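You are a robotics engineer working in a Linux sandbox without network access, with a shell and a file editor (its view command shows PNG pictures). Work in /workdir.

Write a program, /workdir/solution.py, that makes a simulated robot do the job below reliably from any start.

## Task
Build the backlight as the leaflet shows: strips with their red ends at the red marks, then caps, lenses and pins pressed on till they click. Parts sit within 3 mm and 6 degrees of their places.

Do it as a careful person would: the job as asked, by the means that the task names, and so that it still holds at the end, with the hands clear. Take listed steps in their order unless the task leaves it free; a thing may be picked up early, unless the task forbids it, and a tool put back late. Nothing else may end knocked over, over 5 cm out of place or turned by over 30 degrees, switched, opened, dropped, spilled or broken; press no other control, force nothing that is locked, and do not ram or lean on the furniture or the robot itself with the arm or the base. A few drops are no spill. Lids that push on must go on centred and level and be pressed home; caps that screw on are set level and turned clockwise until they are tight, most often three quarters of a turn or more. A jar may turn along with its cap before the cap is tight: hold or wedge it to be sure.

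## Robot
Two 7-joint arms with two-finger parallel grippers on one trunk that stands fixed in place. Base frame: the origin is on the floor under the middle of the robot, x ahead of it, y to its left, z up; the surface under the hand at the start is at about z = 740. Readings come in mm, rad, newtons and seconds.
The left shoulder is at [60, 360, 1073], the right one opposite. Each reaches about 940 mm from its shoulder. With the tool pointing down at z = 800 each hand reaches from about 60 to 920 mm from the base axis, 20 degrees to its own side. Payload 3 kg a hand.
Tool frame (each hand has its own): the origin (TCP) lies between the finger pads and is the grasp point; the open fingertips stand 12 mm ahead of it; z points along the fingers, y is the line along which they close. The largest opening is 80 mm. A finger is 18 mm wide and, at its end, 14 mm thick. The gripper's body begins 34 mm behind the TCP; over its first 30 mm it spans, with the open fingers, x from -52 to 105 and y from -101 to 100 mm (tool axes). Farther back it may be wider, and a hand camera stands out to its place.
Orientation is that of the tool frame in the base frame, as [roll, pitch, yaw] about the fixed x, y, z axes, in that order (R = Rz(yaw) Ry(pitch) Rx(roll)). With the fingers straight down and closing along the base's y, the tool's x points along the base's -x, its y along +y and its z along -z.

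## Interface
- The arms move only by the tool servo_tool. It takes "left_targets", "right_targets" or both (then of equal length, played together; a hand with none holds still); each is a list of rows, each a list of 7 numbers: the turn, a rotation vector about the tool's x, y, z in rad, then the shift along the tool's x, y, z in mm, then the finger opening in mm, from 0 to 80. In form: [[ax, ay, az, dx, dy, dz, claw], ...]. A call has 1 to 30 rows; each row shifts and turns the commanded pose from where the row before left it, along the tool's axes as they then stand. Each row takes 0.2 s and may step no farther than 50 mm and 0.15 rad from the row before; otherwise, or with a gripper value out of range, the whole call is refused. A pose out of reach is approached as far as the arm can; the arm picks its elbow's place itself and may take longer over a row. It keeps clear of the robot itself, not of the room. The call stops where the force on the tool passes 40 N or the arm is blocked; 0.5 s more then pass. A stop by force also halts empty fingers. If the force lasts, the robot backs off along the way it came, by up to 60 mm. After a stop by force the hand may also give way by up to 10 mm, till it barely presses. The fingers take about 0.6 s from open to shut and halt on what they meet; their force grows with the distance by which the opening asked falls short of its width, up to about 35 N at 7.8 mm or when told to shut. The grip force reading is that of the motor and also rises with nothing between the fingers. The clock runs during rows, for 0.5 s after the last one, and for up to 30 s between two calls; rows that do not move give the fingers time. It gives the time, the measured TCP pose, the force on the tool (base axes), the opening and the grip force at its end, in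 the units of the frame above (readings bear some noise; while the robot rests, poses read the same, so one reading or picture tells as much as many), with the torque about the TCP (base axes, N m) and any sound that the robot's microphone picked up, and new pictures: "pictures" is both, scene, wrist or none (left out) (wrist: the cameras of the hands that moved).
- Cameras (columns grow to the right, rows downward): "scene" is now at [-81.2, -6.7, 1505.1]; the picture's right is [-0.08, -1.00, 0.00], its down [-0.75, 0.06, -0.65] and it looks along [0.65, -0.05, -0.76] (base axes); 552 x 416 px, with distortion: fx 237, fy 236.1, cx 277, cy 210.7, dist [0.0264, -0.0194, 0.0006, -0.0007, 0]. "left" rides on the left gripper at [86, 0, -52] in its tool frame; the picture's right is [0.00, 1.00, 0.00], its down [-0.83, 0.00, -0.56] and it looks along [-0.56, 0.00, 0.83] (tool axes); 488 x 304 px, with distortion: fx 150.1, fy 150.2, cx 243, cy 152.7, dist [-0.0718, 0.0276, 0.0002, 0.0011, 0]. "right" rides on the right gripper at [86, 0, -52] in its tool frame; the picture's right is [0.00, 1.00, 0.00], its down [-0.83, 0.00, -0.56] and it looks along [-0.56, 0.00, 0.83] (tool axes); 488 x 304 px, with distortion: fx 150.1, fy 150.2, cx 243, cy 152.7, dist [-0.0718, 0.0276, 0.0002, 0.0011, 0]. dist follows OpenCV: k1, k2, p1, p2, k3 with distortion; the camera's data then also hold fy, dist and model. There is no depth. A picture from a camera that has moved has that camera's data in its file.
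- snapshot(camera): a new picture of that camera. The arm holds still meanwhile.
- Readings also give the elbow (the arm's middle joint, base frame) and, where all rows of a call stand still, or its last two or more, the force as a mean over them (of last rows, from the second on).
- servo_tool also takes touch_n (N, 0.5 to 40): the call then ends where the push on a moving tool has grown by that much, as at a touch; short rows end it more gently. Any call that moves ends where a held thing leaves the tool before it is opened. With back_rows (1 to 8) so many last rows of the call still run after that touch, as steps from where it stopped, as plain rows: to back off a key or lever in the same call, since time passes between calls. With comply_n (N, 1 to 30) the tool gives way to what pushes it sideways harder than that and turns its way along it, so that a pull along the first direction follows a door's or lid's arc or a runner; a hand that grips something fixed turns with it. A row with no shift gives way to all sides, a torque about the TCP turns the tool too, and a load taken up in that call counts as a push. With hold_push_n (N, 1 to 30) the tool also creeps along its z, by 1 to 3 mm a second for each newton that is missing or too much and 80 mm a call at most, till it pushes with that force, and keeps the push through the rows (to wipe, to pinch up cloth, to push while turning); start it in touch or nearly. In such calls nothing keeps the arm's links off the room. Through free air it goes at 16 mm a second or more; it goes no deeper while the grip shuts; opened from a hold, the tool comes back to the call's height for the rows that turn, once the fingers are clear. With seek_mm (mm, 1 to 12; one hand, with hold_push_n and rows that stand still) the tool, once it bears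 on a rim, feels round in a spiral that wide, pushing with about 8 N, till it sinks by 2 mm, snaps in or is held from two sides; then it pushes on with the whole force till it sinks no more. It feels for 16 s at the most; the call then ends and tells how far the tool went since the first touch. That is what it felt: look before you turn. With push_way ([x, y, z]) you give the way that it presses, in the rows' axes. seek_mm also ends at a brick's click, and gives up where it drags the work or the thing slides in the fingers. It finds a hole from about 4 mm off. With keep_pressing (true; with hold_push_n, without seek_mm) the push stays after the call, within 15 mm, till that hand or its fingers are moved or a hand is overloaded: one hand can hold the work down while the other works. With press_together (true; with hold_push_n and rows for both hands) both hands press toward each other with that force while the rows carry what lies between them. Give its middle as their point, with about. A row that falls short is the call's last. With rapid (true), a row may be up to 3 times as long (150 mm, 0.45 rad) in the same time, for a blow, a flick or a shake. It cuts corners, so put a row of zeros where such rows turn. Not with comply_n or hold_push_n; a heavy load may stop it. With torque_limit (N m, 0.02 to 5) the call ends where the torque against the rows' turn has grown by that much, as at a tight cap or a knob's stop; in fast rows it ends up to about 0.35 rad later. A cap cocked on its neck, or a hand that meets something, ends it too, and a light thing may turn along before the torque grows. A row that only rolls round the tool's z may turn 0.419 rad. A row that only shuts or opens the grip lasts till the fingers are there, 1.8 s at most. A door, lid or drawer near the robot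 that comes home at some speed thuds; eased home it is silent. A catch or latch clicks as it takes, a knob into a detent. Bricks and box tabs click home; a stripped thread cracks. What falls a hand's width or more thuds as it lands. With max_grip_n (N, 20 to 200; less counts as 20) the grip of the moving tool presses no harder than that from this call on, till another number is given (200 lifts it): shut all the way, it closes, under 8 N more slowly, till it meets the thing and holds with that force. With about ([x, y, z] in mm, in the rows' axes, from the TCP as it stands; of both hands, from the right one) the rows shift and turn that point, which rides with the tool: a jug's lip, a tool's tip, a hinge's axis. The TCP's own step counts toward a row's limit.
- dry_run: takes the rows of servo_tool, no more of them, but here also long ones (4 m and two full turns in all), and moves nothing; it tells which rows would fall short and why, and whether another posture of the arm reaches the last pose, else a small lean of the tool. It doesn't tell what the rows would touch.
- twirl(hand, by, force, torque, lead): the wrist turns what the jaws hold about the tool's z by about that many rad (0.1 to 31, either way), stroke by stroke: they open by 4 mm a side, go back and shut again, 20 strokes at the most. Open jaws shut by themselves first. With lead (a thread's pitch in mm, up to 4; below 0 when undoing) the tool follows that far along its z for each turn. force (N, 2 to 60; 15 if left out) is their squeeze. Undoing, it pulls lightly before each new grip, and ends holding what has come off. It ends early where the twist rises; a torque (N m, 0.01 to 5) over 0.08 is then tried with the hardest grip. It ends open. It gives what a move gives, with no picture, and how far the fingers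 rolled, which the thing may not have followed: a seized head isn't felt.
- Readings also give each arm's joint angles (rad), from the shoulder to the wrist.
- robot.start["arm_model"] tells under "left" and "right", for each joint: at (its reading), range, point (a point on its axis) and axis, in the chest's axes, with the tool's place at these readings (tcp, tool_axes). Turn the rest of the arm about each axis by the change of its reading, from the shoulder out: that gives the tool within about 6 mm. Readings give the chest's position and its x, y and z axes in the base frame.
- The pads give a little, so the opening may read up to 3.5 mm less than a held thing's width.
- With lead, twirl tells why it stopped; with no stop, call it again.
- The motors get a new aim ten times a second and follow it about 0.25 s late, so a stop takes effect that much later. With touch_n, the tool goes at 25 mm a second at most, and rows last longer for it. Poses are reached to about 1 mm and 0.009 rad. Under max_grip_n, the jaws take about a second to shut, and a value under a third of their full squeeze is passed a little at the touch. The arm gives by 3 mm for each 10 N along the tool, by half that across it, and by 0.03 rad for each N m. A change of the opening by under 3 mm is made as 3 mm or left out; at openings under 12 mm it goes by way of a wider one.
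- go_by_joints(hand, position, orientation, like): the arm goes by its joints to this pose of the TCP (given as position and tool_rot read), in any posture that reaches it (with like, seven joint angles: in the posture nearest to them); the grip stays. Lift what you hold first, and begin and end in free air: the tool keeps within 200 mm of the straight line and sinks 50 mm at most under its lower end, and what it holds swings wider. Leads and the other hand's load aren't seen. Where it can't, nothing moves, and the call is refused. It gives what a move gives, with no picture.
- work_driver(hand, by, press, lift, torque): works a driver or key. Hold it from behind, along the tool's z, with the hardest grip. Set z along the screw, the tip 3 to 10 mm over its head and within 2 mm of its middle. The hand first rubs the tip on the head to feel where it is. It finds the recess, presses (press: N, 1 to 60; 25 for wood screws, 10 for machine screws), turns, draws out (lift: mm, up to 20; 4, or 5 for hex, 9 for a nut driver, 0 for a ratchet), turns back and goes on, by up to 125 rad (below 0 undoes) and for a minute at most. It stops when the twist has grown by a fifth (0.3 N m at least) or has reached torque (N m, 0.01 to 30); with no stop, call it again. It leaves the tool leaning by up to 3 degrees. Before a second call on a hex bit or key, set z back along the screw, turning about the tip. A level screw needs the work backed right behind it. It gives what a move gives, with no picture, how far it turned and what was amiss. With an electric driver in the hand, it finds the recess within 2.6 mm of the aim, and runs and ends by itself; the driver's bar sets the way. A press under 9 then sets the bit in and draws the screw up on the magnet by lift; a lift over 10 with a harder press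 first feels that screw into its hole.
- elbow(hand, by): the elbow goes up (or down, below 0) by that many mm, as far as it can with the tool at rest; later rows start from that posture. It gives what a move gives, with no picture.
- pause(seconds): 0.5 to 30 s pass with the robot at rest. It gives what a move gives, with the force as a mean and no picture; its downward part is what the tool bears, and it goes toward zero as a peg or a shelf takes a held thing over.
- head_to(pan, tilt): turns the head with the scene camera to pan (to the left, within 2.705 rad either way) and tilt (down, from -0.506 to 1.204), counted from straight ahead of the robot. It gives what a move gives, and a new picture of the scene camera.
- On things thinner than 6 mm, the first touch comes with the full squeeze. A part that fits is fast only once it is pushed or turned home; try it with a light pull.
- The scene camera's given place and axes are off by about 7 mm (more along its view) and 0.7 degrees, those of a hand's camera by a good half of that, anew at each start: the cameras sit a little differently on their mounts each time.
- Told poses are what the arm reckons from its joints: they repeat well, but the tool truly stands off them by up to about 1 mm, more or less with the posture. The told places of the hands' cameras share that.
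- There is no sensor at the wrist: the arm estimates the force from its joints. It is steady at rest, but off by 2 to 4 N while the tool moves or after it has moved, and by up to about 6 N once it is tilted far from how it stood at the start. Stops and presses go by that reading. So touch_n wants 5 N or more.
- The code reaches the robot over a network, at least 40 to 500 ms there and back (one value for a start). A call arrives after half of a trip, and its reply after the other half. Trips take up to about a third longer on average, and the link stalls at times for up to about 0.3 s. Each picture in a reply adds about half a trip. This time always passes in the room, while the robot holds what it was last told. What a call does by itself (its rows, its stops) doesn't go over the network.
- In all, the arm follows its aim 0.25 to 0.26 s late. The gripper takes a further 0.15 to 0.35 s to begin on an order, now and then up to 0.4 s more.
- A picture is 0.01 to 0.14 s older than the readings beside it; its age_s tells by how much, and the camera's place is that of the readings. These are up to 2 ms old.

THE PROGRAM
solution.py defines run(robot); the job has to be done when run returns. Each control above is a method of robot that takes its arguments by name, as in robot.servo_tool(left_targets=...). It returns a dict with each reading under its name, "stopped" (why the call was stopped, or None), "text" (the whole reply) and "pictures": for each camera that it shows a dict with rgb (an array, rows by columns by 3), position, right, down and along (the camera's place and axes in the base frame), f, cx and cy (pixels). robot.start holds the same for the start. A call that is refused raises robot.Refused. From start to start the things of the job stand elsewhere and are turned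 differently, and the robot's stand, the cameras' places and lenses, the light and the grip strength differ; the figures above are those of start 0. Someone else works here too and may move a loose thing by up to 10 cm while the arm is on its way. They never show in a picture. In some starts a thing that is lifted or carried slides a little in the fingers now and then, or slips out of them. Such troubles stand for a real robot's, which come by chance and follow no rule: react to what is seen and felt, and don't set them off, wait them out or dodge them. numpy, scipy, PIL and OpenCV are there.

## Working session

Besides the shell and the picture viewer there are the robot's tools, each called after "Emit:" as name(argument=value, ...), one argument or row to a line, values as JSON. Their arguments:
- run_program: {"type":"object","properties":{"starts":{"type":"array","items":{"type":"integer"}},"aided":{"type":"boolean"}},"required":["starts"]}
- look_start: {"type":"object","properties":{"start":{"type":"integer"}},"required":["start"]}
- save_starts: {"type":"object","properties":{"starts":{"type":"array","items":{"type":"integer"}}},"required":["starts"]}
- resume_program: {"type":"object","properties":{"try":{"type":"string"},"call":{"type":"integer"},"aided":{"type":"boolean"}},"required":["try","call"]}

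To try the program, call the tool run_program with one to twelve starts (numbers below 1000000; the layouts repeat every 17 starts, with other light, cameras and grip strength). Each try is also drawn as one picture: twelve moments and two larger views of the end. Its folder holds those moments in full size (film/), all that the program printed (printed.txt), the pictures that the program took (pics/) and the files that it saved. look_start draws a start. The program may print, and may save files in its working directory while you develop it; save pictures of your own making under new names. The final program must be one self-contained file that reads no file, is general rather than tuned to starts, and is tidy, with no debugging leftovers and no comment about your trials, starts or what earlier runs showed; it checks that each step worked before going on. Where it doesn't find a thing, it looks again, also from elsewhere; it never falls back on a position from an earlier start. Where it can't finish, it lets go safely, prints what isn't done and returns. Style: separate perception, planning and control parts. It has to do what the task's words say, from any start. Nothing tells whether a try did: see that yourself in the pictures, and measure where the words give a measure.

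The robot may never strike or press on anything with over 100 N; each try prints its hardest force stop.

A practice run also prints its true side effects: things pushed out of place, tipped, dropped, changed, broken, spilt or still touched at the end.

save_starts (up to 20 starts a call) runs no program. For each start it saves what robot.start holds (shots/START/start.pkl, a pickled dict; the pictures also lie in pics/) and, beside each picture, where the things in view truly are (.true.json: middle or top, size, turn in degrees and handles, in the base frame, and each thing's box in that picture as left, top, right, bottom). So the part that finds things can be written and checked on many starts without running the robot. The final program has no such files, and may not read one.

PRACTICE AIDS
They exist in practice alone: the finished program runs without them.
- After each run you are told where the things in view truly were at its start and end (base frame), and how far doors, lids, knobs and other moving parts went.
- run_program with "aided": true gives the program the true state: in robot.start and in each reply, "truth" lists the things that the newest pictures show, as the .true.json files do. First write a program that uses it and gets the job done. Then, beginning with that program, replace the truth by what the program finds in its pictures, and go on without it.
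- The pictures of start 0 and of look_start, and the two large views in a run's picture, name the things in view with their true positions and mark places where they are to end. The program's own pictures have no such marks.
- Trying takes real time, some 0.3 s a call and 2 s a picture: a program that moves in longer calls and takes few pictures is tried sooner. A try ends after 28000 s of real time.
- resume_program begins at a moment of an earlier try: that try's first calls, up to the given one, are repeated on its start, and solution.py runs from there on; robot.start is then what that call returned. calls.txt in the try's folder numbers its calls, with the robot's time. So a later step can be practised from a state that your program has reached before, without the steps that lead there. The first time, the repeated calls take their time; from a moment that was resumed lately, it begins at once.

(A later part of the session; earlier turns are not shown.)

Emit:
run_program(
  starts=[189,190,191,192,193,194,195,196,197,198,199,200],
)

```text
start 189: the program ran to its end; ended at 1161 s after 484 calls; force stops 0; side effects: none; picture: runs/046_start189/film.png
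truly, at the start (base frame, mm): backlight chassis middle [694.0, -14.0, 750.0], turned 89.0 degrees; diode strip middle [673.0, -222.0, 762.0], turned 0.0 degrees; diode strip middle [673.0, -272.0, 762.0], turned 0.0 degrees; diode strip middle [673.0, -322.0, 762.0], turned 0.0 degrees; retaining cap middle [663.0, -364.0, 757.0], turned 111.0 degrees; retaining cap middle [681.0, -462.0, 745.0], turned 157.0 degrees; retaining cap middle [622.0, -399.0, 757.0], turned -72.0 degrees; retaining cap middle [704.0, -488.0, 745.0], turned -65.0 degrees; diode lens middle [819.0, 251.0, 744.0], turned 179.0 degrees; diode lens middle [812.0, 190.0, 744.0], turned 23.0 degrees; diode lens middle [770.0, 187.0, 744.0], turned -18.0 degrees; diode lens middle [701.0, 312.0, 756.0], turned -90.0 degrees; diode lens middle [733.0, 276.0, 756.0], turned 81.0 degrees; diode lens middle [701.0, 228.0, 756.0], turned -90.0 degrees; diode lens middle [689.0, 358.0, 744.0], turned 71.0 degrees; diode lens middle [655.0, 270.0, 756.0], turned -90.0 degrees
truly, at the end (base frame, mm): backlight chassis middle [695.0, -17.0, 750.0], turned 89.0 degrees; diode strip middle [755.0, -18.0, 755.0], turned 89.0 degrees; diode strip middle [635.0, -16.0, 755.0], turned 89.0 degrees; diode strip middle [695.0, -17.0, 755.0], turned 89.0 degrees; retaining cap middle [698.0, 118.0, 759.0], turned -40.0 degrees; retaining cap middle [692.0, -135.0, 759.0], turned 126.0 degrees; retaining cap middle [638.0, 120.0, 759.0], turned 112.0 degrees; retaining cap middle [758.0, 117.0, 759.0], turned -46.0 degrees; retaining cap middle [752.0, -136.0, 759.0], turned 110.0 degrees; retaining cap middle [632.0, -133.0, 759.0], turned -28.0 degrees; diode lens middle [694.0, -97.0, 757.0], turned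 29.0 degrees; diode lens middle [635.0, -16.0, 757.0], turned 23.0 degrees; diode lens middle [695.0, -17.0, 757.0], turned -18.0 degrees; diode lens middle [755.0, -18.0, 757.0], turned -89.0 degrees; diode lens middle [697.0, 63.0, 757.0], turned 80.0 degrees; diode lens middle [633.0, -96.0, 757.0], turned -90.0 degrees
The backlight is built.

start 190: the program ran to its end; ended at 1524 s after 567 calls; force stops 0; side effects: none; picture: runs/046_start190/film.png
truly, at the start (base frame, mm): backlight chassis middle [607.0, 89.0, 750.0], turned -87.0 degrees; diode strip middle [673.0, -122.0, 762.0], turned 0.0 degrees; diode strip middle [673.0, -172.0, 762.0], turned 0.0 degrees; diode strip middle [673.0, -222.0, 762.0], turned 0.0 degrees; retaining cap middle [612.0, -320.0, 757.0], turned 69.0 degrees; retaining cap middle [570.0, -339.0, 757.0], turned 123.0 degrees; retaining cap middle [702.0, -288.0, 745.0], turned 49.0 degrees; retaining cap middle [523.0, -375.0, 745.0], turned 45.0 degrees; diode lens middle [800.0, 455.0, 744.0], turned 155.0 degrees; diode lens middle [747.0, 370.0, 756.0], turned -90.0 degrees; diode lens middle [691.0, 461.0, 744.0], turned 90.0 degrees; diode lens middle [701.0, 370.0, 756.0], turned -90.0 degrees; diode lens middle [701.0, 328.0, 756.0], turned -90.0 degrees; diode lens middle [522.0, 376.0, 744.0], turned 33.0 degrees; diode lens middle [642.0, 376.0, 756.0], turned 31.0 degrees; diode lens middle [672.0, 276.0, 744.0], turned -15.0 degrees
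truly, at the end (base frame, mm): backlight chassis middle [608.0, 89.0, 750.0], turned -87.0 degrees; diode strip middle [548.0, 86.0, 755.0], turned -87.0 degrees; diode strip middle [608.0, 89.0, 755.0], turned -87.0 degrees; diode strip middle [668.0, 92.0, 755.0], turned -87.0 degrees; retaining cap middle [603.0, 207.0, 759.0], turned 138.0 degrees; retaining cap middle [543.0, 204.0, 759.0], turned 63.0 degrees; retaining cap middle [554.0, -48.0, 759.0], turned 56.0 degrees; retaining cap middle [614.0, -46.0, 759.0], turned 106.0 degrees; retaining cap middle [674.0, -43.0, 759.0], turned 49.0 degrees; retaining cap middle [662.0, 210.0, 759.0], turned 100.0 degrees; diode lens middle [548.0, 86.0, 757.0], turned 154.0 degrees; diode lens middle [552.0, 6.0, 757.0], turned 120.0 degrees; diode lens middle [672.0, 12.0, 757.0], turned 87.0 degrees; diode lens middle [605.0, 169.0, 757.0], turned 41.0 degrees; diode lens middle [608.0, 89.0, 757.0], turned -90.0 degrees; diode lens middle [668.0, 92.0, 757.0], turned -90.0 degrees
Trying again: the left hand lost its load.
Trying again: no loose lens is in sight.
Trying again: no loose lens is in sight.
Trying again: no loose lens is in sight.
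Trying again: no loose lens is in sight.
Trying again: the left arm finds no way.
Trying again: no loose lens is in sight.
Trying again: no loose lens is in sight.
Trying again: no loose lens is in sight.
Trying again: no loose lens is in sight.
Trying again: no loose lens is in sight.
Trying again: no loose lens is in sight.
Not done: lens at (-80, -60), pin at (-40, 30), pin at (40, -30)

start 191: the program ran to its end; ended at 1230 s after 490 calls; force stops 0; side effects: none; picture: runs/046_start191/film.png
truly, at the start (base frame, mm): backlight chassis middle [641.0, -55.0, 750.0], turned -96.0 degrees; diode strip middle [759.0, -277.0, 762.0], turned -3.0 degrees; diode strip middle [756.0, -326.0, 762.0], turned -3.0 degrees; diode strip middle [754.0, -376.0, 762.0], turned -3.0 degrees; retaining cap middle [814.0, -434.0, 746.0], turned 35.0 degrees; retaining cap middle [869.0, -474.0, 745.0], turned 84.0 degrees; retaining cap middle [710.0, -454.0, 757.0], turned -90.0 degrees; retaining cap middle [808.0, -478.0, 745.0], turned -37.0 degrees; retaining cap middle [648.0, -458.0, 757.0], turned -77.0 degrees; retaining cap middle [598.0, -505.0, 745.0], turned -82.0 degrees; diode lens middle [845.0, 276.0, 744.0], turned -173.0 degrees; diode lens middle [849.0, 229.0, 744.0], turned 32.0 degrees; diode lens middle [803.0, 15.0, 744.0], turned -84.0 degrees; diode lens middle [731.0, 262.0, 756.0], turned 22.0 degrees; diode lens middle [751.0, 220.0, 756.0], turned -90.0 degrees; diode lens middle [751.0, 178.0, 756.0], turned -90.0 degrees
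truly, at the end (base frame, mm): backlight chassis middle [637.0, -56.0, 750.0], turned -96.0 degrees; diode strip middle [577.0, -50.0, 755.0], turned -96.0 degrees; diode strip middle [637.0, -56.0, 755.0], turned -96.0 degrees; diode strip middle [697.0, -62.0, 755.0], turned -96.0 degrees; retaining cap middle [562.0, -184.0, 759.0], turned -77.0 degrees; retaining cap middle [709.0, 55.0, 759.0], turned 161.0 degrees; retaining cap middle [590.0, 68.0, 759.0], turned -50.0 degrees; retaining cap middle [622.0, -190.0, 759.0], turned -21.0 degrees; retaining cap middle [650.0, 61.0, 759.0], turned -73.0 degrees; diode lens middle [568.0, -129.0, 757.0], turned -175.0 degrees; diode lens middle [577.0, -50.0, 757.0], turned -88.0 degrees; diode lens middle [697.0, -62.0, 757.0], turned -86.0 degrees; diode lens middle [585.0, 30.0, 757.0], turned -99.0 degrees; diode lens middle [646.0, 24.0, 757.0], turned -89.0 degrees; diode lens middle [628.0, -135.0, 757.0], turned 80.0 degrees; diode lens middle [637.0, -56.0, 757.0], turned -105.0 degrees
Trying again: the left hand lost its load.
Trying again: no loose lens is in sight.
Trying again: no loose lens is in sight.
Trying again: no loose lens is in sight.
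Trying again: no loose lens is in sight.
Trying again: no loose lens is in sight.
Trying again: no loose lens is in sight.
Trying again: no loose lens is in sight.
Trying again: no loose lens is in sight.
Trying again: no loose lens is in sight.
Trying again: no loose lens is in sight.
Trying again: no loose lens is in sight.
Trying again: no loose lens is in sight.
Not done: lens at (80, 60), pin at (-40, 30), pin at (40, -30)

start 192: the program ran to its end; ended at 2414 s after 956 calls; force stops 12, the hardest at 44 N; side effects: none; picture: runs/046_start192/film.png
truly, at the start (base frame, mm): backlight chassis middle [614.0, -8.0, 750.0], turned -93.0 degrees; diode strip middle [731.0, -236.0, 762.0], turned 0.0 degrees; diode strip middle [731.0, -286.0, 762.0], turned 0.0 degrees; diode strip middle [731.0, -336.0, 762.0], turned 0.0 degrees; retaining cap middle [830.0, -478.0, 745.0], turned 90.0 degrees; retaining cap middle [557.0, -383.0, 757.0], turned -162.0 degrees; retaining cap middle [786.0, -482.0, 745.0], turned 99.0 degrees; retaining cap middle [494.0, -384.0, 757.0], turned -96.0 degrees; retaining cap middle [613.0, -514.0, 745.0], turned -142.0 degrees; diode lens middle [804.0, 295.0, 744.0], turned -111.0 degrees; diode lens middle [742.0, 299.0, 756.0], turned -91.0 degrees; diode lens middle [758.0, 23.0, 744.0], turned -90.0 degrees; diode lens middle [697.0, 342.0, 756.0], turned -91.0 degrees; diode lens middle [696.0, 300.0, 756.0], turned -91.0 degrees; diode lens middle [683.0, 238.0, 756.0], turned 58.0 degrees; diode lens middle [651.0, 343.0, 756.0], turned -91.0 degrees
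truly, at the end (base frame, mm): backlight chassis middle [625.0, -4.0, 750.0], turned -91.0 degrees; diode strip middle [566.0, -2.0, 755.0], turned -91.0 degrees; diode strip middle [626.0, -4.0, 755.0], turned -91.0 degrees; diode strip middle [686.0, -5.0, 755.0], turned -91.0 degrees; retaining cap middle [688.0, 113.0, 759.0], turned 176.0 degrees; retaining cap middle [682.0, -140.0, 759.0], turned -60.0 degrees; retaining cap middle [622.0, -139.0, 759.0], turned -120.0 degrees; retaining cap middle [568.0, 116.0, 759.0], turned 100.0 degrees; retaining cap middle [562.0, -137.0, 759.0], turned -49.0 degrees; retaining cap middle [628.0, 114.0, 759.0], turned -137.0 degrees; diode lens middle [566.0, -2.0, 757.0], turned -109.0 degrees; diode lens middle [624.0, -84.0, 757.0], turned 150.0 degrees; diode lens middle [686.0, -5.0, 757.0], turned -87.0 degrees; diode lens middle [567.0, 78.0, 757.0], turned 167.0 degrees; diode lens middle [684.0, -85.0, 757.0], turned 176.0 degrees; diode lens middle [688.0, 75.0, 757.0], turned 60.0 degrees
Trying again: the right hand lost its load.
Trying again: the left hand lost its load.
Trying again: the chassis came along with a lens.
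Trying again: the chassis came along with a lens.
Trying again: the chassis came along with a lens.
Trying again: the chassis came along with a lens.
Trying again: the chassis came along with a lens.
Trying again: the chassis came along with a lens.
Trying again: the chassis came along with a lens.
Trying again: the chassis came along with a lens.
Trying again: the chassis came along with a lens.
Trying again: the chassis came along with a lens.
The backlight is built.

start 193: the program ran to its end; ended at 1001 s after 462 calls; force stops 1, the hardest at 40 N; side effects: none; picture: runs/046_start193/film.png
truly, at the start (base frame, mm): backlight chassis middle [570.0, -6.0, 750.0], turned -28.0 degrees; diode strip middle [661.0, -217.0, 762.0], turned 2.0 degrees; diode strip middle [663.0, -267.0, 762.0], turned 2.0 degrees; diode strip middle [664.0, -317.0, 762.0], turned 2.0 degrees; retaining cap middle [681.0, -411.0, 757.0], turned 95.0 degrees; retaining cap middle [640.0, -541.0, 745.0], turned -115.0 degrees; retaining cap middle [641.0, -386.0, 757.0], turned -81.0 degrees; retaining cap middle [773.0, -410.0, 745.0], turned -158.0 degrees; retaining cap middle [555.0, -381.0, 745.0], turned -51.0 degrees; retaining cap middle [509.0, -473.0, 745.0], turned 121.0 degrees; diode lens middle [893.0, 262.0, 744.0], turned 24.0 degrees; diode lens middle [796.0, 302.0, 744.0], turned -43.0 degrees; diode lens middle [815.0, 237.0, 744.0], turned -47.0 degrees; diode lens middle [799.0, 369.0, 744.0], turned 139.0 degrees; diode lens middle [701.0, 270.0, 756.0], turned -90.0 degrees; diode lens middle [701.0, 228.0, 756.0], turned -90.0 degrees
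truly, at the end (base frame, mm): backlight chassis middle [570.0, -3.0, 750.0], turned -26.0 degrees; diode strip middle [596.0, 51.0, 755.0], turned -26.0 degrees; diode strip middle [570.0, -3.0, 755.0], turned -26.0 degrees; diode strip middle [543.0, -57.0, 755.0], turned -26.0 degrees; retaining cap middle [717.0, -10.0, 759.0], turned 15.0 degrees; retaining cap middle [437.0, -5.0, 759.0], turned 153.0 degrees; retaining cap middle [490.0, 103.0, 759.0], turned -50.0 degrees; retaining cap middle [691.0, -63.0, 759.0], turned 127.0 degrees; retaining cap middle [464.0, 49.0, 759.0], turned -49.0 degrees; retaining cap middle [664.0, -117.0, 759.0], turned 77.0 degrees; diode lens middle [471.0, -21.0, 757.0], turned -125.0 degrees; diode lens middle [615.0, -92.0, 757.0], turned -102.0 degrees; diode lens middle [524.0, 86.0, 757.0], turned -107.0 degrees; diode lens middle [498.0, 32.0, 757.0], turned 78.0 degrees; diode lens middle [570.0, -3.0, 757.0], turned -135.0 degrees; diode lens middle [641.0, -39.0, 757.0], turned -136.0 degrees
The backlight is built.

start 194: the program ran to its end; ended at 942 s after 415 calls; force stops 0; side effects: none; picture: runs/046_start194/film.png
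truly, at the start (base frame, mm): backlight chassis middle [532.0, -157.0, 750.0], turned 174.0 degrees; diode strip middle [720.0, -326.0, 762.0], turned -1.0 degrees; diode strip middle [719.0, -376.0, 762.0], turned -1.0 degrees; diode strip middle [718.0, -426.0, 762.0], turned -1.0 degrees; retaining cap middle [650.0, -583.0, 745.0], turned -80.0 degrees; retaining cap middle [672.0, -480.0, 757.0], turned -92.0 degrees; retaining cap middle [656.0, -527.0, 757.0], turned 124.0 degrees; retaining cap middle [531.0, -484.0, 745.0], turned -86.0 degrees; retaining cap middle [527.0, -570.0, 745.0], turned -66.0 degrees; diode lens middle [819.0, 230.0, 744.0], turned 129.0 degrees; diode lens middle [734.0, 216.0, 756.0], turned 18.0 degrees; diode lens middle [748.0, 15.0, 744.0], turned -62.0 degrees; diode lens middle [681.0, 293.0, 744.0], turned -52.0 degrees; diode lens middle [692.0, 196.0, 756.0], turned -92.0 degrees; diode lens middle [691.0, 154.0, 756.0], turned -92.0 degrees; diode lens middle [666.0, 247.0, 756.0], turned -168.0 degrees
truly, at the end (base frame, mm): backlight chassis middle [535.0, -159.0, 750.0], turned 174.0 degrees; diode strip middle [541.0, -99.0, 755.0], turned 174.0 degrees; diode strip middle [535.0, -159.0, 755.0], turned 174.0 degrees; diode strip middle [528.0, -218.0, 755.0], turned 174.0 degrees; retaining cap middle [407.0, -85.0, 759.0], turned -14.0 degrees; retaining cap middle [401.0, -144.0, 759.0], turned 28.0 degrees; retaining cap middle [652.0, -171.0, 759.0], turned -101.0 degrees; retaining cap middle [646.0, -231.0, 759.0], turned 110.0 degrees; retaining cap middle [659.0, -111.0, 759.0], turned -146.0 degrees; retaining cap middle [394.0, -204.0, 759.0], turned 41.0 degrees; diode lens middle [608.0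, -227.0, 757.0], turned 143.0 degrees; diode lens middle [461.0, -90.0, 757.0], turned 3.0 degrees; diode lens middle [528.0, -218.0, 757.0], turned -61.0 degrees; diode lens middle [449.0, -210.0, 757.0], turned -52.0 degrees; diode lens middle [615.0, -167.0, 757.0], turned -92.0 degrees; diode lens middle [541.0, -99.0, 757.0], turned -92.0 degrees
Trying again: a cap is not where it was.
The backlight is built.

start 195: the program ran to its end; ended at 1426 s after 703 calls; force stops 1, the hardest at 40 N; side effects: none; picture: runs/046_start195/film.png
truly, at the start (base frame, mm): backlight chassis middle [620.0, 20.0, 750.0], turned 8.0 degrees; diode strip middle [576.0, -161.0, 762.0], turned 4.0 degrees; diode strip middle [579.0, -211.0, 762.0], turned 4.0 degrees; diode strip middle [582.0, -261.0, 762.0], turned 4.0 degrees; retaining cap middle [718.0, -337.0, 745.0], turned 169.0 degrees; retaining cap middle [684.0, -421.0, 745.0], turned -143.0 degrees; retaining cap middle [596.0, -358.0, 757.0], turned -123.0 degrees; retaining cap middle [586.0, -403.0, 757.0], turned 148.0 degrees; retaining cap middle [558.0, -333.0, 757.0], turned -123.0 degrees; retaining cap middle [533.0, -484.0, 745.0], turned -155.0 degrees; diode lens middle [644.0, 436.0, 744.0], turned -24.0 degrees; diode lens middle [766.0, 267.0, 756.0], turned -87.0 degrees; diode lens middle [768.0, 225.0, 756.0], turned -87.0 degrees; diode lens middle [717.0, 306.0, 756.0], turned -87.0 degrees; diode lens middle [720.0, 264.0, 756.0], turned -87.0 degrees; diode lens middle [722.0, 222.0, 756.0], turned -87.0 degrees
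truly, at the end (base frame, mm): backlight chassis middle [624.0, 19.0, 750.0], turned 9.0 degrees; diode strip middle [615.0, 77.0, 755.0], turned 9.0 degrees; diode strip middle [634.0, -41.0, 755.0], turned 9.0 degrees; diode strip middle [625.0, 18.0, 755.0], turned 9.0 degrees; retaining cap middle [499.0, 60.0, 759.0], turned -109.0 degrees; retaining cap middle [758.0, 39.0, 759.0], turned 172.0 degrees; retaining cap middle [508.0, 1.0, 759.0], turned -59.0 degrees; retaining cap middle [767.0, -20.0, 759.0], turned 28.0 degrees; retaining cap middle [517.0, -59.0, 759.0], turned -76.0 degrees; retaining cap middle [749.0, 98.0, 759.0], turned 64.0 degrees; diode lens middle [546.0, 6.0, 757.0], turned -70.0 degrees; diode lens middle [634.0, -41.0, 757.0], turned -162.0 degrees; diode lens middle [625.0, 18.0, 757.0], turned -116.0 degrees; diode lens middle [713.0, -29.0, 757.0], turned -132.0 degrees; diode lens middle [704.0, 31.0, 757.0], turned -86.0 degrees; diode lens middle [615.0, 77.0, 757.0], turned -86.0 degrees
Trying again: the strip did not go over its studs.
Trying again: the right hand lost its load.
Trying again: the left hand lost its load.
Trying again: the left hand lost its load.
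Trying again: the left hand lost its load.
The backlight is built.

start 196: the program ran to its end; ended at 829 s after 431 calls; force stops 3, the hardest at 40 N; side effects: none; picture: runs/046_start196/film.png
truly, at the start (base frame, mm): backlight chassis middle [608.0, -80.0, 750.0], turned 2.0 degrees; diode strip middle [552.0, -246.0, 762.0], turned 3.0 degrees; diode strip middle [555.0, -296.0, 762.0], turned 3.0 degrees; diode strip middle [557.0, -346.0, 762.0], turned 3.0 degrees; retaining cap middle [794.0, -422.0, 757.0], turned -69.0 degrees; retaining cap middle [748.0, -409.0, 757.0], turned -118.0 degrees; retaining cap middle [540.0, -561.0, 745.0], turned -18.0 degrees; retaining cap middle [514.0, -433.0, 745.0], turned -12.0 degrees; retaining cap middle [537.0, -476.0, 745.0], turned 26.0 degrees; diode lens middle [764.0, 347.0, 744.0], turned -152.0 degrees; diode lens middle [747.0, 220.0, 756.0], turned -90.0 degrees; diode lens middle [737.0, 110.0, 744.0], turned -56.0 degrees; diode lens middle [701.0, 262.0, 756.0], turned -90.0 degrees; diode lens middle [701.0, 220.0, 756.0], turned -90.0 degrees; diode lens middle [723.0, 163.0, 756.0], turned -121.0 degrees; diode lens middle [796.0, 181.0, 744.0], turned -94.0 degrees
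truly, at the end (base frame, mm): backlight chassis middle [616.0, -83.0, 750.0], turned 1.0 degrees; diode strip middle [615.0, -23.0, 755.0], turned 1.0 degrees; diode strip middle [614.0, -84.0, 755.0], turned 1.0 degrees; diode strip middle [618.0, -143.0, 755.0], turned 1.0 degrees; retaining cap middle [750.0, -20.0, 759.0], turned -113.0 degrees; retaining cap middle [499.0, -86.0, 759.0], turned 89.0 degrees; retaining cap middle [751.0, -80.0, 759.0], turned -167.0 degrees; retaining cap middle [497.0, -26.0, 759.0], turned 27.0 degrees; retaining cap middle [500.0, -146.0, 759.0], turned 19.0 degrees; retaining cap middle [753.0, -140.0, 759.0], turned -34.0 degrees; diode lens middle [698.0, -142.0, 757.0], turned -78.0 degrees; diode lens middle [534.0, -85.0, 757.0], turned -150.0 degrees; diode lens middle [538.0, -145.0, 757.0], turned -57.0 degrees; diode lens middle [535.0, -25.0, 757.0], turned -166.0 degrees; diode lens middle [694.0, -82.0, 757.0], turned -120.0 degrees; diode lens middle [695.0, -22.0, 757.0], turned -121.0 degrees
Trying again: no loose cap is in sight.
The backlight is built.

start 197: the program ran to its end; ended at 808 s after 204 calls; force stops 0; side effects: none; picture: runs/046_start197/film.png
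truly, at the start (base frame, mm): backlight chassis middle [654.0, 39.0, 750.0], turned -27.0 degrees; diode strip middle [694.0, -176.0, 762.0], turned -1.0 degrees; diode strip middle [693.0, -226.0, 762.0], turned -1.0 degrees; diode strip middle [691.0, -276.0, 762.0], turned -1.0 degrees; retaining cap middle [694.0, -368.0, 745.0], turned 104.0 degrees; retaining cap middle [843.0, -347.0, 757.0], turned -83.0 degrees; retaining cap middle [799.0, -353.0, 757.0], turned -83.0 degrees; retaining cap middle [708.0, -432.0, 745.0], turned -139.0 degrees; diode lens middle [639.0, 487.0, 744.0], turned 137.0 degrees; diode lens middle [759.0, 346.0, 756.0], turned 160.0 degrees; diode lens middle [775.0, 272.0, 756.0], turned -89.0 degrees; diode lens middle [747.0, 473.0, 744.0], turned 90.0 degrees; diode lens middle [728.0, 313.0, 756.0], turned -89.0 degrees; diode lens middle [729.0, 271.0, 756.0], turned -89.0 degrees; diode lens middle [664.0, 400.0, 744.0], turned -175.0 degrees; diode lens middle [633.0, 343.0, 756.0], turned 168.0 degrees
truly, at the end (base frame, mm): backlight chassis middle [654.0, 39.0, 750.0], turned -27.0 degrees; diode strip middle [678.0, 74.0, 747.0], turned -26.0 degrees; diode strip middle [627.0, -15.0, 755.0], turned -27.0 degrees; diode strip middle [654.0, 40.0, 755.0], turned -27.0 degrees; diode lens middle [639.0, 487.0, 744.0], turned 137.0 degrees; diode lens middle [759.0, 346.0, 756.0], turned 160.0 degrees; diode lens middle [775.0, 272.0, 756.0], turned -89.0 degrees; diode lens middle [747.0, 473.0, 744.0], turned 90.0 degrees; diode lens middle [728.0, 313.0, 756.0], turned -89.0 degrees; diode lens middle [729.0, 271.0, 756.0], turned -89.0 degrees; diode lens middle [633.0, 343.0, 756.0], turned 168.0 degrees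; diode lens middle [683.0, 271.0, 756.0], turned -89.0 degrees; support pin middle [659.0, 438.0, 746.0], turned 110.0 degrees; support pin middle [438.0, 260.0, 746.0], turned 61.0 degrees; lens holder middle [705.0, 313.0, 746.0], turned -89.0 degrees
Trying again: the right hand lost its load.
Trying again: no loose strip is in sight.
Trying again: no loose strip is in sight.
Trying again: no loose strip is in sight.
Trying again: no loose strip is in sight.
Trying again: no loose strip is in sight.
Trying again: no loose strip is in sight.
Trying again: no loose strip is in sight.
Trying again: no loose strip is in sight.
Trying again: no loose strip is in sight.
Trying again: no loose strip is in sight.
Trying again: no loose strip is in sight.
Trying again: no loose strip is in sight.
Not done: strip at (0, 60), cap at (-118, -60), cap at (135, -60), cap at (-118, 0), cap at (135, 0), cap at (-118, 60), cap at (135, 60), lens at (-80, -60), lens at (0, -60), lens at (80, -60), lens at (-80, 0), lens at (0, 0), lens at (80, 0), lens at (-80, 60), lens at (0, 60), lens at (80, 60), pin at (-40, 30), pin at (40, -30)

start 198: the program ran to its end; ended at 1092 s after 521 calls; force stops 3, the hardest at 42 N; side effects: none; picture: runs/046_start198/film.png
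truly, at the start (base frame, mm): backlight chassis middle [636.0, -151.0, 750.0], turned 173.0 degrees; diode strip middle [662.0, -314.0, 762.0], turned 3.0 degrees; diode strip middle [665.0, -364.0, 762.0], turned 3.0 degrees; diode strip middle [667.0, -414.0, 762.0], turned 3.0 degrees; retaining cap middle [711.0, -580.0, 745.0], turned 1.0 degrees; retaining cap middle [706.0, -610.0, 745.0], turned 16.0 degrees; retaining cap middle [549.0, -490.0, 745.0], turned 25.0 degrees; retaining cap middle [542.0, -597.0, 745.0], turned -127.0 degrees; diode lens middle [815.0, 257.0, 756.0], turned -100.0 degrees; diode lens middle [805.0, 218.0, 756.0], turned -79.0 degrees; diode lens middle [714.0, 93.0, 744.0], turned -90.0 degrees; diode lens middle [752.0, 251.0, 756.0], turned -79.0 degrees; diode lens middle [757.0, 160.0, 756.0], turned -133.0 degrees; diode lens middle [762.0, 11.0, 744.0], turned -23.0 degrees; diode lens middle [707.0, 242.0, 756.0], turned -79.0 degrees; diode lens middle [714.0, 201.0, 756.0], turned -79.0 degrees
truly, at the end (base frame, mm): backlight chassis middle [639.0, -151.0, 750.0], turned 173.0 degrees; diode strip middle [646.0, -92.0, 755.0], turned 173.0 degrees; diode strip middle [639.0, -151.0, 755.0], turned 173.0 degrees; diode strip middle [631.0, -211.0, 755.0], turned 173.0 degrees; retaining cap middle [512.0, -76.0, 759.0], turned -14.0 degrees; retaining cap middle [749.0, -225.0, 759.0], turned -106.0 degrees; retaining cap middle [756.0, -165.0, 759.0], turned 148.0 degrees; retaining cap middle [498.0, -195.0, 759.0], turned 119.0 degrees; retaining cap middle [763.0, -106.0, 759.0], turned 12.0 degrees; retaining cap middle [505.0, -135.0, 759.0], turned -63.0 degrees; diode lens middle [718.0, -161.0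, 757.0], turned -41.0 degrees; diode lens middle [726.0, -101.0, 757.0], turned 11.0 degrees; diode lens middle [567.0, -82.0, 757.0], turned -24.0 degrees; diode lens middle [631.0, -211.0, 757.0], turned -169.0 degrees; diode lens middle [711.0, -221.0, 757.0], turned 124.0 degrees; diode lens middle [639.0, -151.0, 757.0], turned -10.0 degrees
Trying again: the lens did not click.
Trying again: the left hand lost its load.
The backlight is built.

start 199: the program ran to its end; ended at 946 s after 447 calls; force stops 1, the hardest at 40 N; side effects: none; picture: runs/046_start199/film.png
truly, at the start (base frame, mm): backlight chassis middle [583.0, 1.0, 750.0], turned -18.0 degrees; diode strip middle [675.0, -199.0, 762.0], turned 8.0 degrees; diode strip middle [682.0, -249.0, 762.0], turned 8.0 degrees; diode strip middle [689.0, -298.0, 762.0], turned 8.0 degrees; retaining cap middle [761.0, -368.0, 757.0], turned -90.0 degrees; retaining cap middle [761.0, -408.0, 757.0], turned -90.0 degrees; retaining cap middle [491.0, -371.0, 745.0], turned -7.0 degrees; retaining cap middle [695.0, -460.0, 745.0], turned -45.0 degrees; retaining cap middle [489.0, -275.0, 745.0], turned -44.0 degrees; retaining cap middle [569.0, -468.0, 745.0], turned 154.0 degrees; diode lens middle [760.0, 326.0, 756.0], turned -8.0 degrees; diode lens middle [896.0, 278.0, 744.0], turned -115.0 degrees; diode lens middle [804.0, 261.0, 744.0], turned -90.0 degrees; diode lens middle [594.0, 388.0, 744.0], turned -62.0 degrees; diode lens middle [741.0, 263.0, 756.0], turned 142.0 degrees; diode lens middle [701.0, 228.0, 756.0], turned -90.0 degrees
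truly, at the end (base frame, mm): backlight chassis middle [584.0, 1.0, 750.0], turned -18.0 degrees; diode strip middle [603.0, 58.0, 755.0], turned -18.0 degrees; diode strip middle [584.0, 1.0, 755.0], turned -18.0 degrees; diode strip middle [565.0, -56.0, 755.0], turned -18.0 degrees; retaining cap middle [731.0, 16.0, 759.0], turned -20.0 degrees; retaining cap middle [490.0, 95.0, 759.0], turned -15.0 degrees; retaining cap middle [693.0, -98.0, 759.0], turned -63.0 degrees; retaining cap middle [453.0, -19.0, 759.0], turned 31.0 degrees; retaining cap middle [712.0, -41.0, 759.0], turned -41.0 degrees; retaining cap middle [471.0, 38.0, 759.0], turned -177.0 degrees; diode lens middle [641.0, -81.0, 757.0], turned -8.0 degrees; diode lens middle [508.0, 26.0, 757.0], turned 112.0 degrees; diode lens middle [565.0, -56.0, 757.0], turned 149.0 degrees; diode lens middle [488.0, -31.0, 757.0], turned -136.0 degrees; diode lens middle [584.0, 1.0, 757.0], turned 94.0 degrees; diode lens middle [603.0, 58.0, 757.0], turned -90.0 degrees
The backlight is built.

start 200: the program ran to its end; ended at 950 s after 448 calls; force stops 0; side effects: none; picture: runs/046_start200/film.png
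truly, at the start (base frame, mm): backlight chassis middle [619.0, -9.0, 750.0], turned -93.0 degrees; diode strip middle [673.0, -221.0, 762.0], turned 1.0 degrees; diode strip middle [674.0, -271.0, 762.0], turned 1.0 degrees; diode strip middle [674.0, -321.0, 762.0], turned 1.0 degrees; retaining cap middle [690.0, -537.0, 745.0], turned 60.0 degrees; retaining cap middle [665.0, -502.0, 745.0], turned 152.0 degrees; retaining cap middle [507.0, -369.0, 745.0], turned 114.0 degrees; retaining cap middle [477.0, -415.0, 745.0], turned -33.0 degrees; diode lens middle [808.0, 371.0, 744.0], turned 24.0 degrees; diode lens middle [780.0, 173.0, 744.0], turned 18.0 degrees; diode lens middle [797.0, 213.0, 744.0], turned -106.0 degrees; diode lens middle [769.0, 428.0, 744.0], turned -131.0 degrees; diode lens middle [701.0, 270.0, 756.0], turned -90.0 degrees; diode lens middle [723.0, 176.0, 744.0], turned -95.0 degrees; diode lens middle [555.0, 249.0, 744.0], turned -135.0 degrees; diode lens middle [655.0, 270.0, 756.0], turned -90.0 degrees
truly, at the end (base frame, mm): backlight chassis middle [620.0, -9.0, 750.0], turned -93.0 degrees; diode strip middle [560.0, -6.0, 755.0], turned -93.0 degrees; diode strip middle [619.0, -9.0, 755.0], turned -93.0 degrees; diode strip middle [680.0, -12.0, 755.0], turned -93.0 degrees; retaining cap middle [565.0, 112.0, 759.0], turned 28.0 degrees; retaining cap middle [613.0, -144.0, 759.0], turned 60.0 degrees; retaining cap middle [625.0, 109.0, 759.0], turned 105.0 degrees; retaining cap middle [673.0, -147.0, 759.0], turned 17.0 degrees; retaining cap middle [685.0, 106.0, 759.0], turned 25.0 degrees; retaining cap middle [553.0, -141.0, 759.0], turned 11.0 degrees; diode lens middle [560.0, -6.0, 757.0], turned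 24.0 degrees; diode lens middle [676.0, -92.0, 757.0], turned -14.0 degrees; diode lens middle [615.0, -89.0, 757.0], turned 179.0 degrees; diode lens middle [564.0, 73.0, 757.0], turned 125.0 degrees; diode lens middle [619.0, -9.0, 757.0], turned -90.0 degrees; diode lens middle [556.0, -86.0, 757.0], turned 120.0 degrees
The backlight is built.
```

```bash
cd /workdir && python3 dev/endview.py 046 189:695,-17,89 190:608,89,-87 191:637,-56,-96 192:625,-4,-91 193:570,-3,-26 194:535,-159,174 195:624,19,9 196:616,-83,1 197:654,39,-27 198:639,-151,173 199:584,1,-18 200:620,-9,-93 && cp v/a.png v/end046.png
```

```text
(no output)
```

View /workdir/v/end046.png

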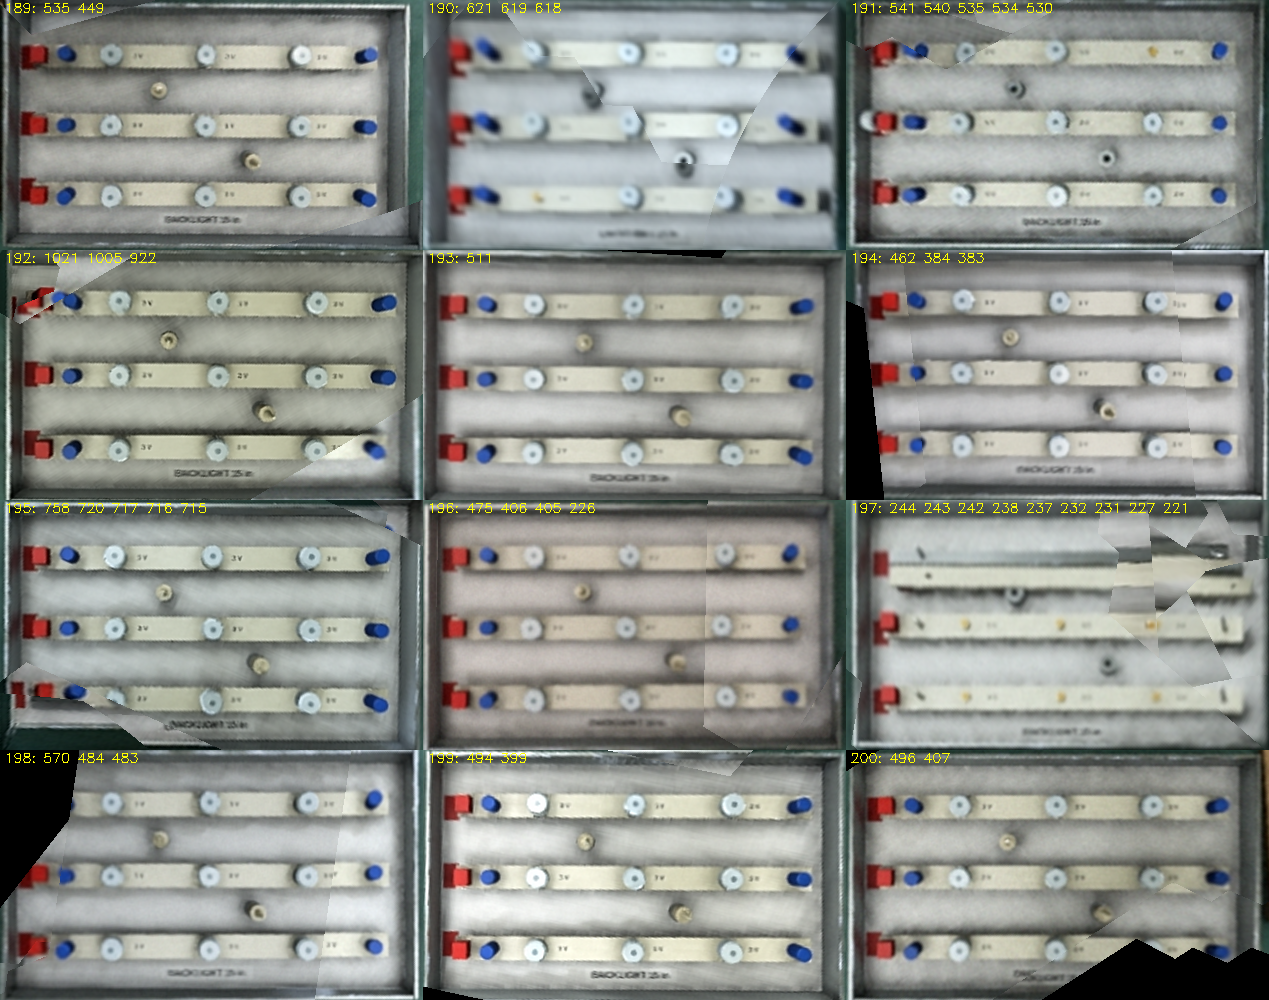

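```bash
cd /workdir && cmp solution.py bak/final_046.py && echo "unchanged final in place"
```

```text
unchanged final in place
```

Emit:
run_program(
  starts=[201],
)

```text
start 201: the program ran to its end; ended at 970 s after 447 calls; force stops 2, the hardest at 40 N; side effects: none; picture: runs/047_start201/film.png
truly, at the start (base frame, mm): backlight chassis middle [694.0, -2.0, 750.0], turned -170.0 degrees; diode strip middle [689.0, -201.0, 762.0], turned 0.0 degrees; diode strip middle [689.0, -251.0, 762.0], turned 0.0 degrees; diode strip middle [688.0, -301.0, 762.0], turned 0.0 degrees; retaining cap middle [504.0, -367.0, 745.0], turned -1.0 degrees; retaining cap middle [579.0, -508.0, 745.0], turned -121.0 degrees; diode lens middle [922.0, 285.0, 744.0], turned 37.0 degrees; diode lens middle [846.0, 304.0, 756.0], turned 82.0 degrees; diode lens middle [824.0, 161.0, 744.0], turned -98.0 degrees; diode lens middle [887.0, 367.0, 744.0], turned -127.0 degrees; diode lens middle [801.0, 270.0, 756.0], turned -90.0 degrees; diode lens middle [802.0, 195.0, 749.0], turned -1.0 degrees; diode lens middle [763.0, 423.0, 744.0], turned -125.0 degrees; diode lens middle [745.0, 279.0, 756.0], turned -33.0 degrees; diode lens middle [764.0, 214.0, 756.0], turned -138.0 degrees; support pin middle [631.0, 395.0, 746.0], turned 1.0 degrees
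truly, at the end (base frame, mm): backlight chassis middle [697.0, -2.0, 750.0], turned -169.0 degrees; diode strip middle [686.0, 56.0, 755.0], turned -169.0 degrees; diode strip middle [697.0, -3.0, 755.0], turned -169.0 degrees; diode strip middle [708.0, -62.0, 755.0], turned -169.0 degrees; retaining cap middle [802.0, 79.0, 759.0], turned -174.0 degrees; retaining cap middle [813.0, 20.0, 759.0], turned 47.0 degrees; retaining cap middle [825.0, -39.0, 759.0], turned 86.0 degrees; retaining cap middle [554.0, 31.0, 759.0], turned -104.0 degrees; retaining cap middle [565.0, -28.0, 759.0], turned 2.0 degrees; retaining cap middle [576.0, -87.0, 759.0], turned -30.0 degrees; diode lens middle [787.0, -47.0, 757.0], turned 53.0 degrees; diode lens middle [708.0, -62.0, 757.0], turned 81.0 degrees; diode lens middle [686.0, 56.0, 757.0], turned -114.0 degrees; diode lens middle [776.0, 12.0, 757.0], turned -126.0 degrees; diode lens middle [608.0, 41.0, 757.0], turned -105.0 degrees; diode lens middle [619.0, -17.0, 757.0], turned 148.0 degrees
The backlight is built.
```

```bash
cd /workdir && cmp solution.py bak/final_046.py && echo "final in place" && python3 dev/endview.py 047 201:697,-2,-169
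```

```text
final in place
```

View /workdir/v/a.png

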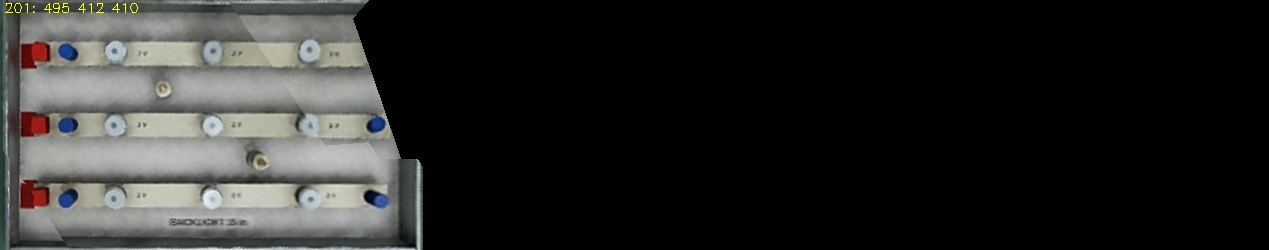

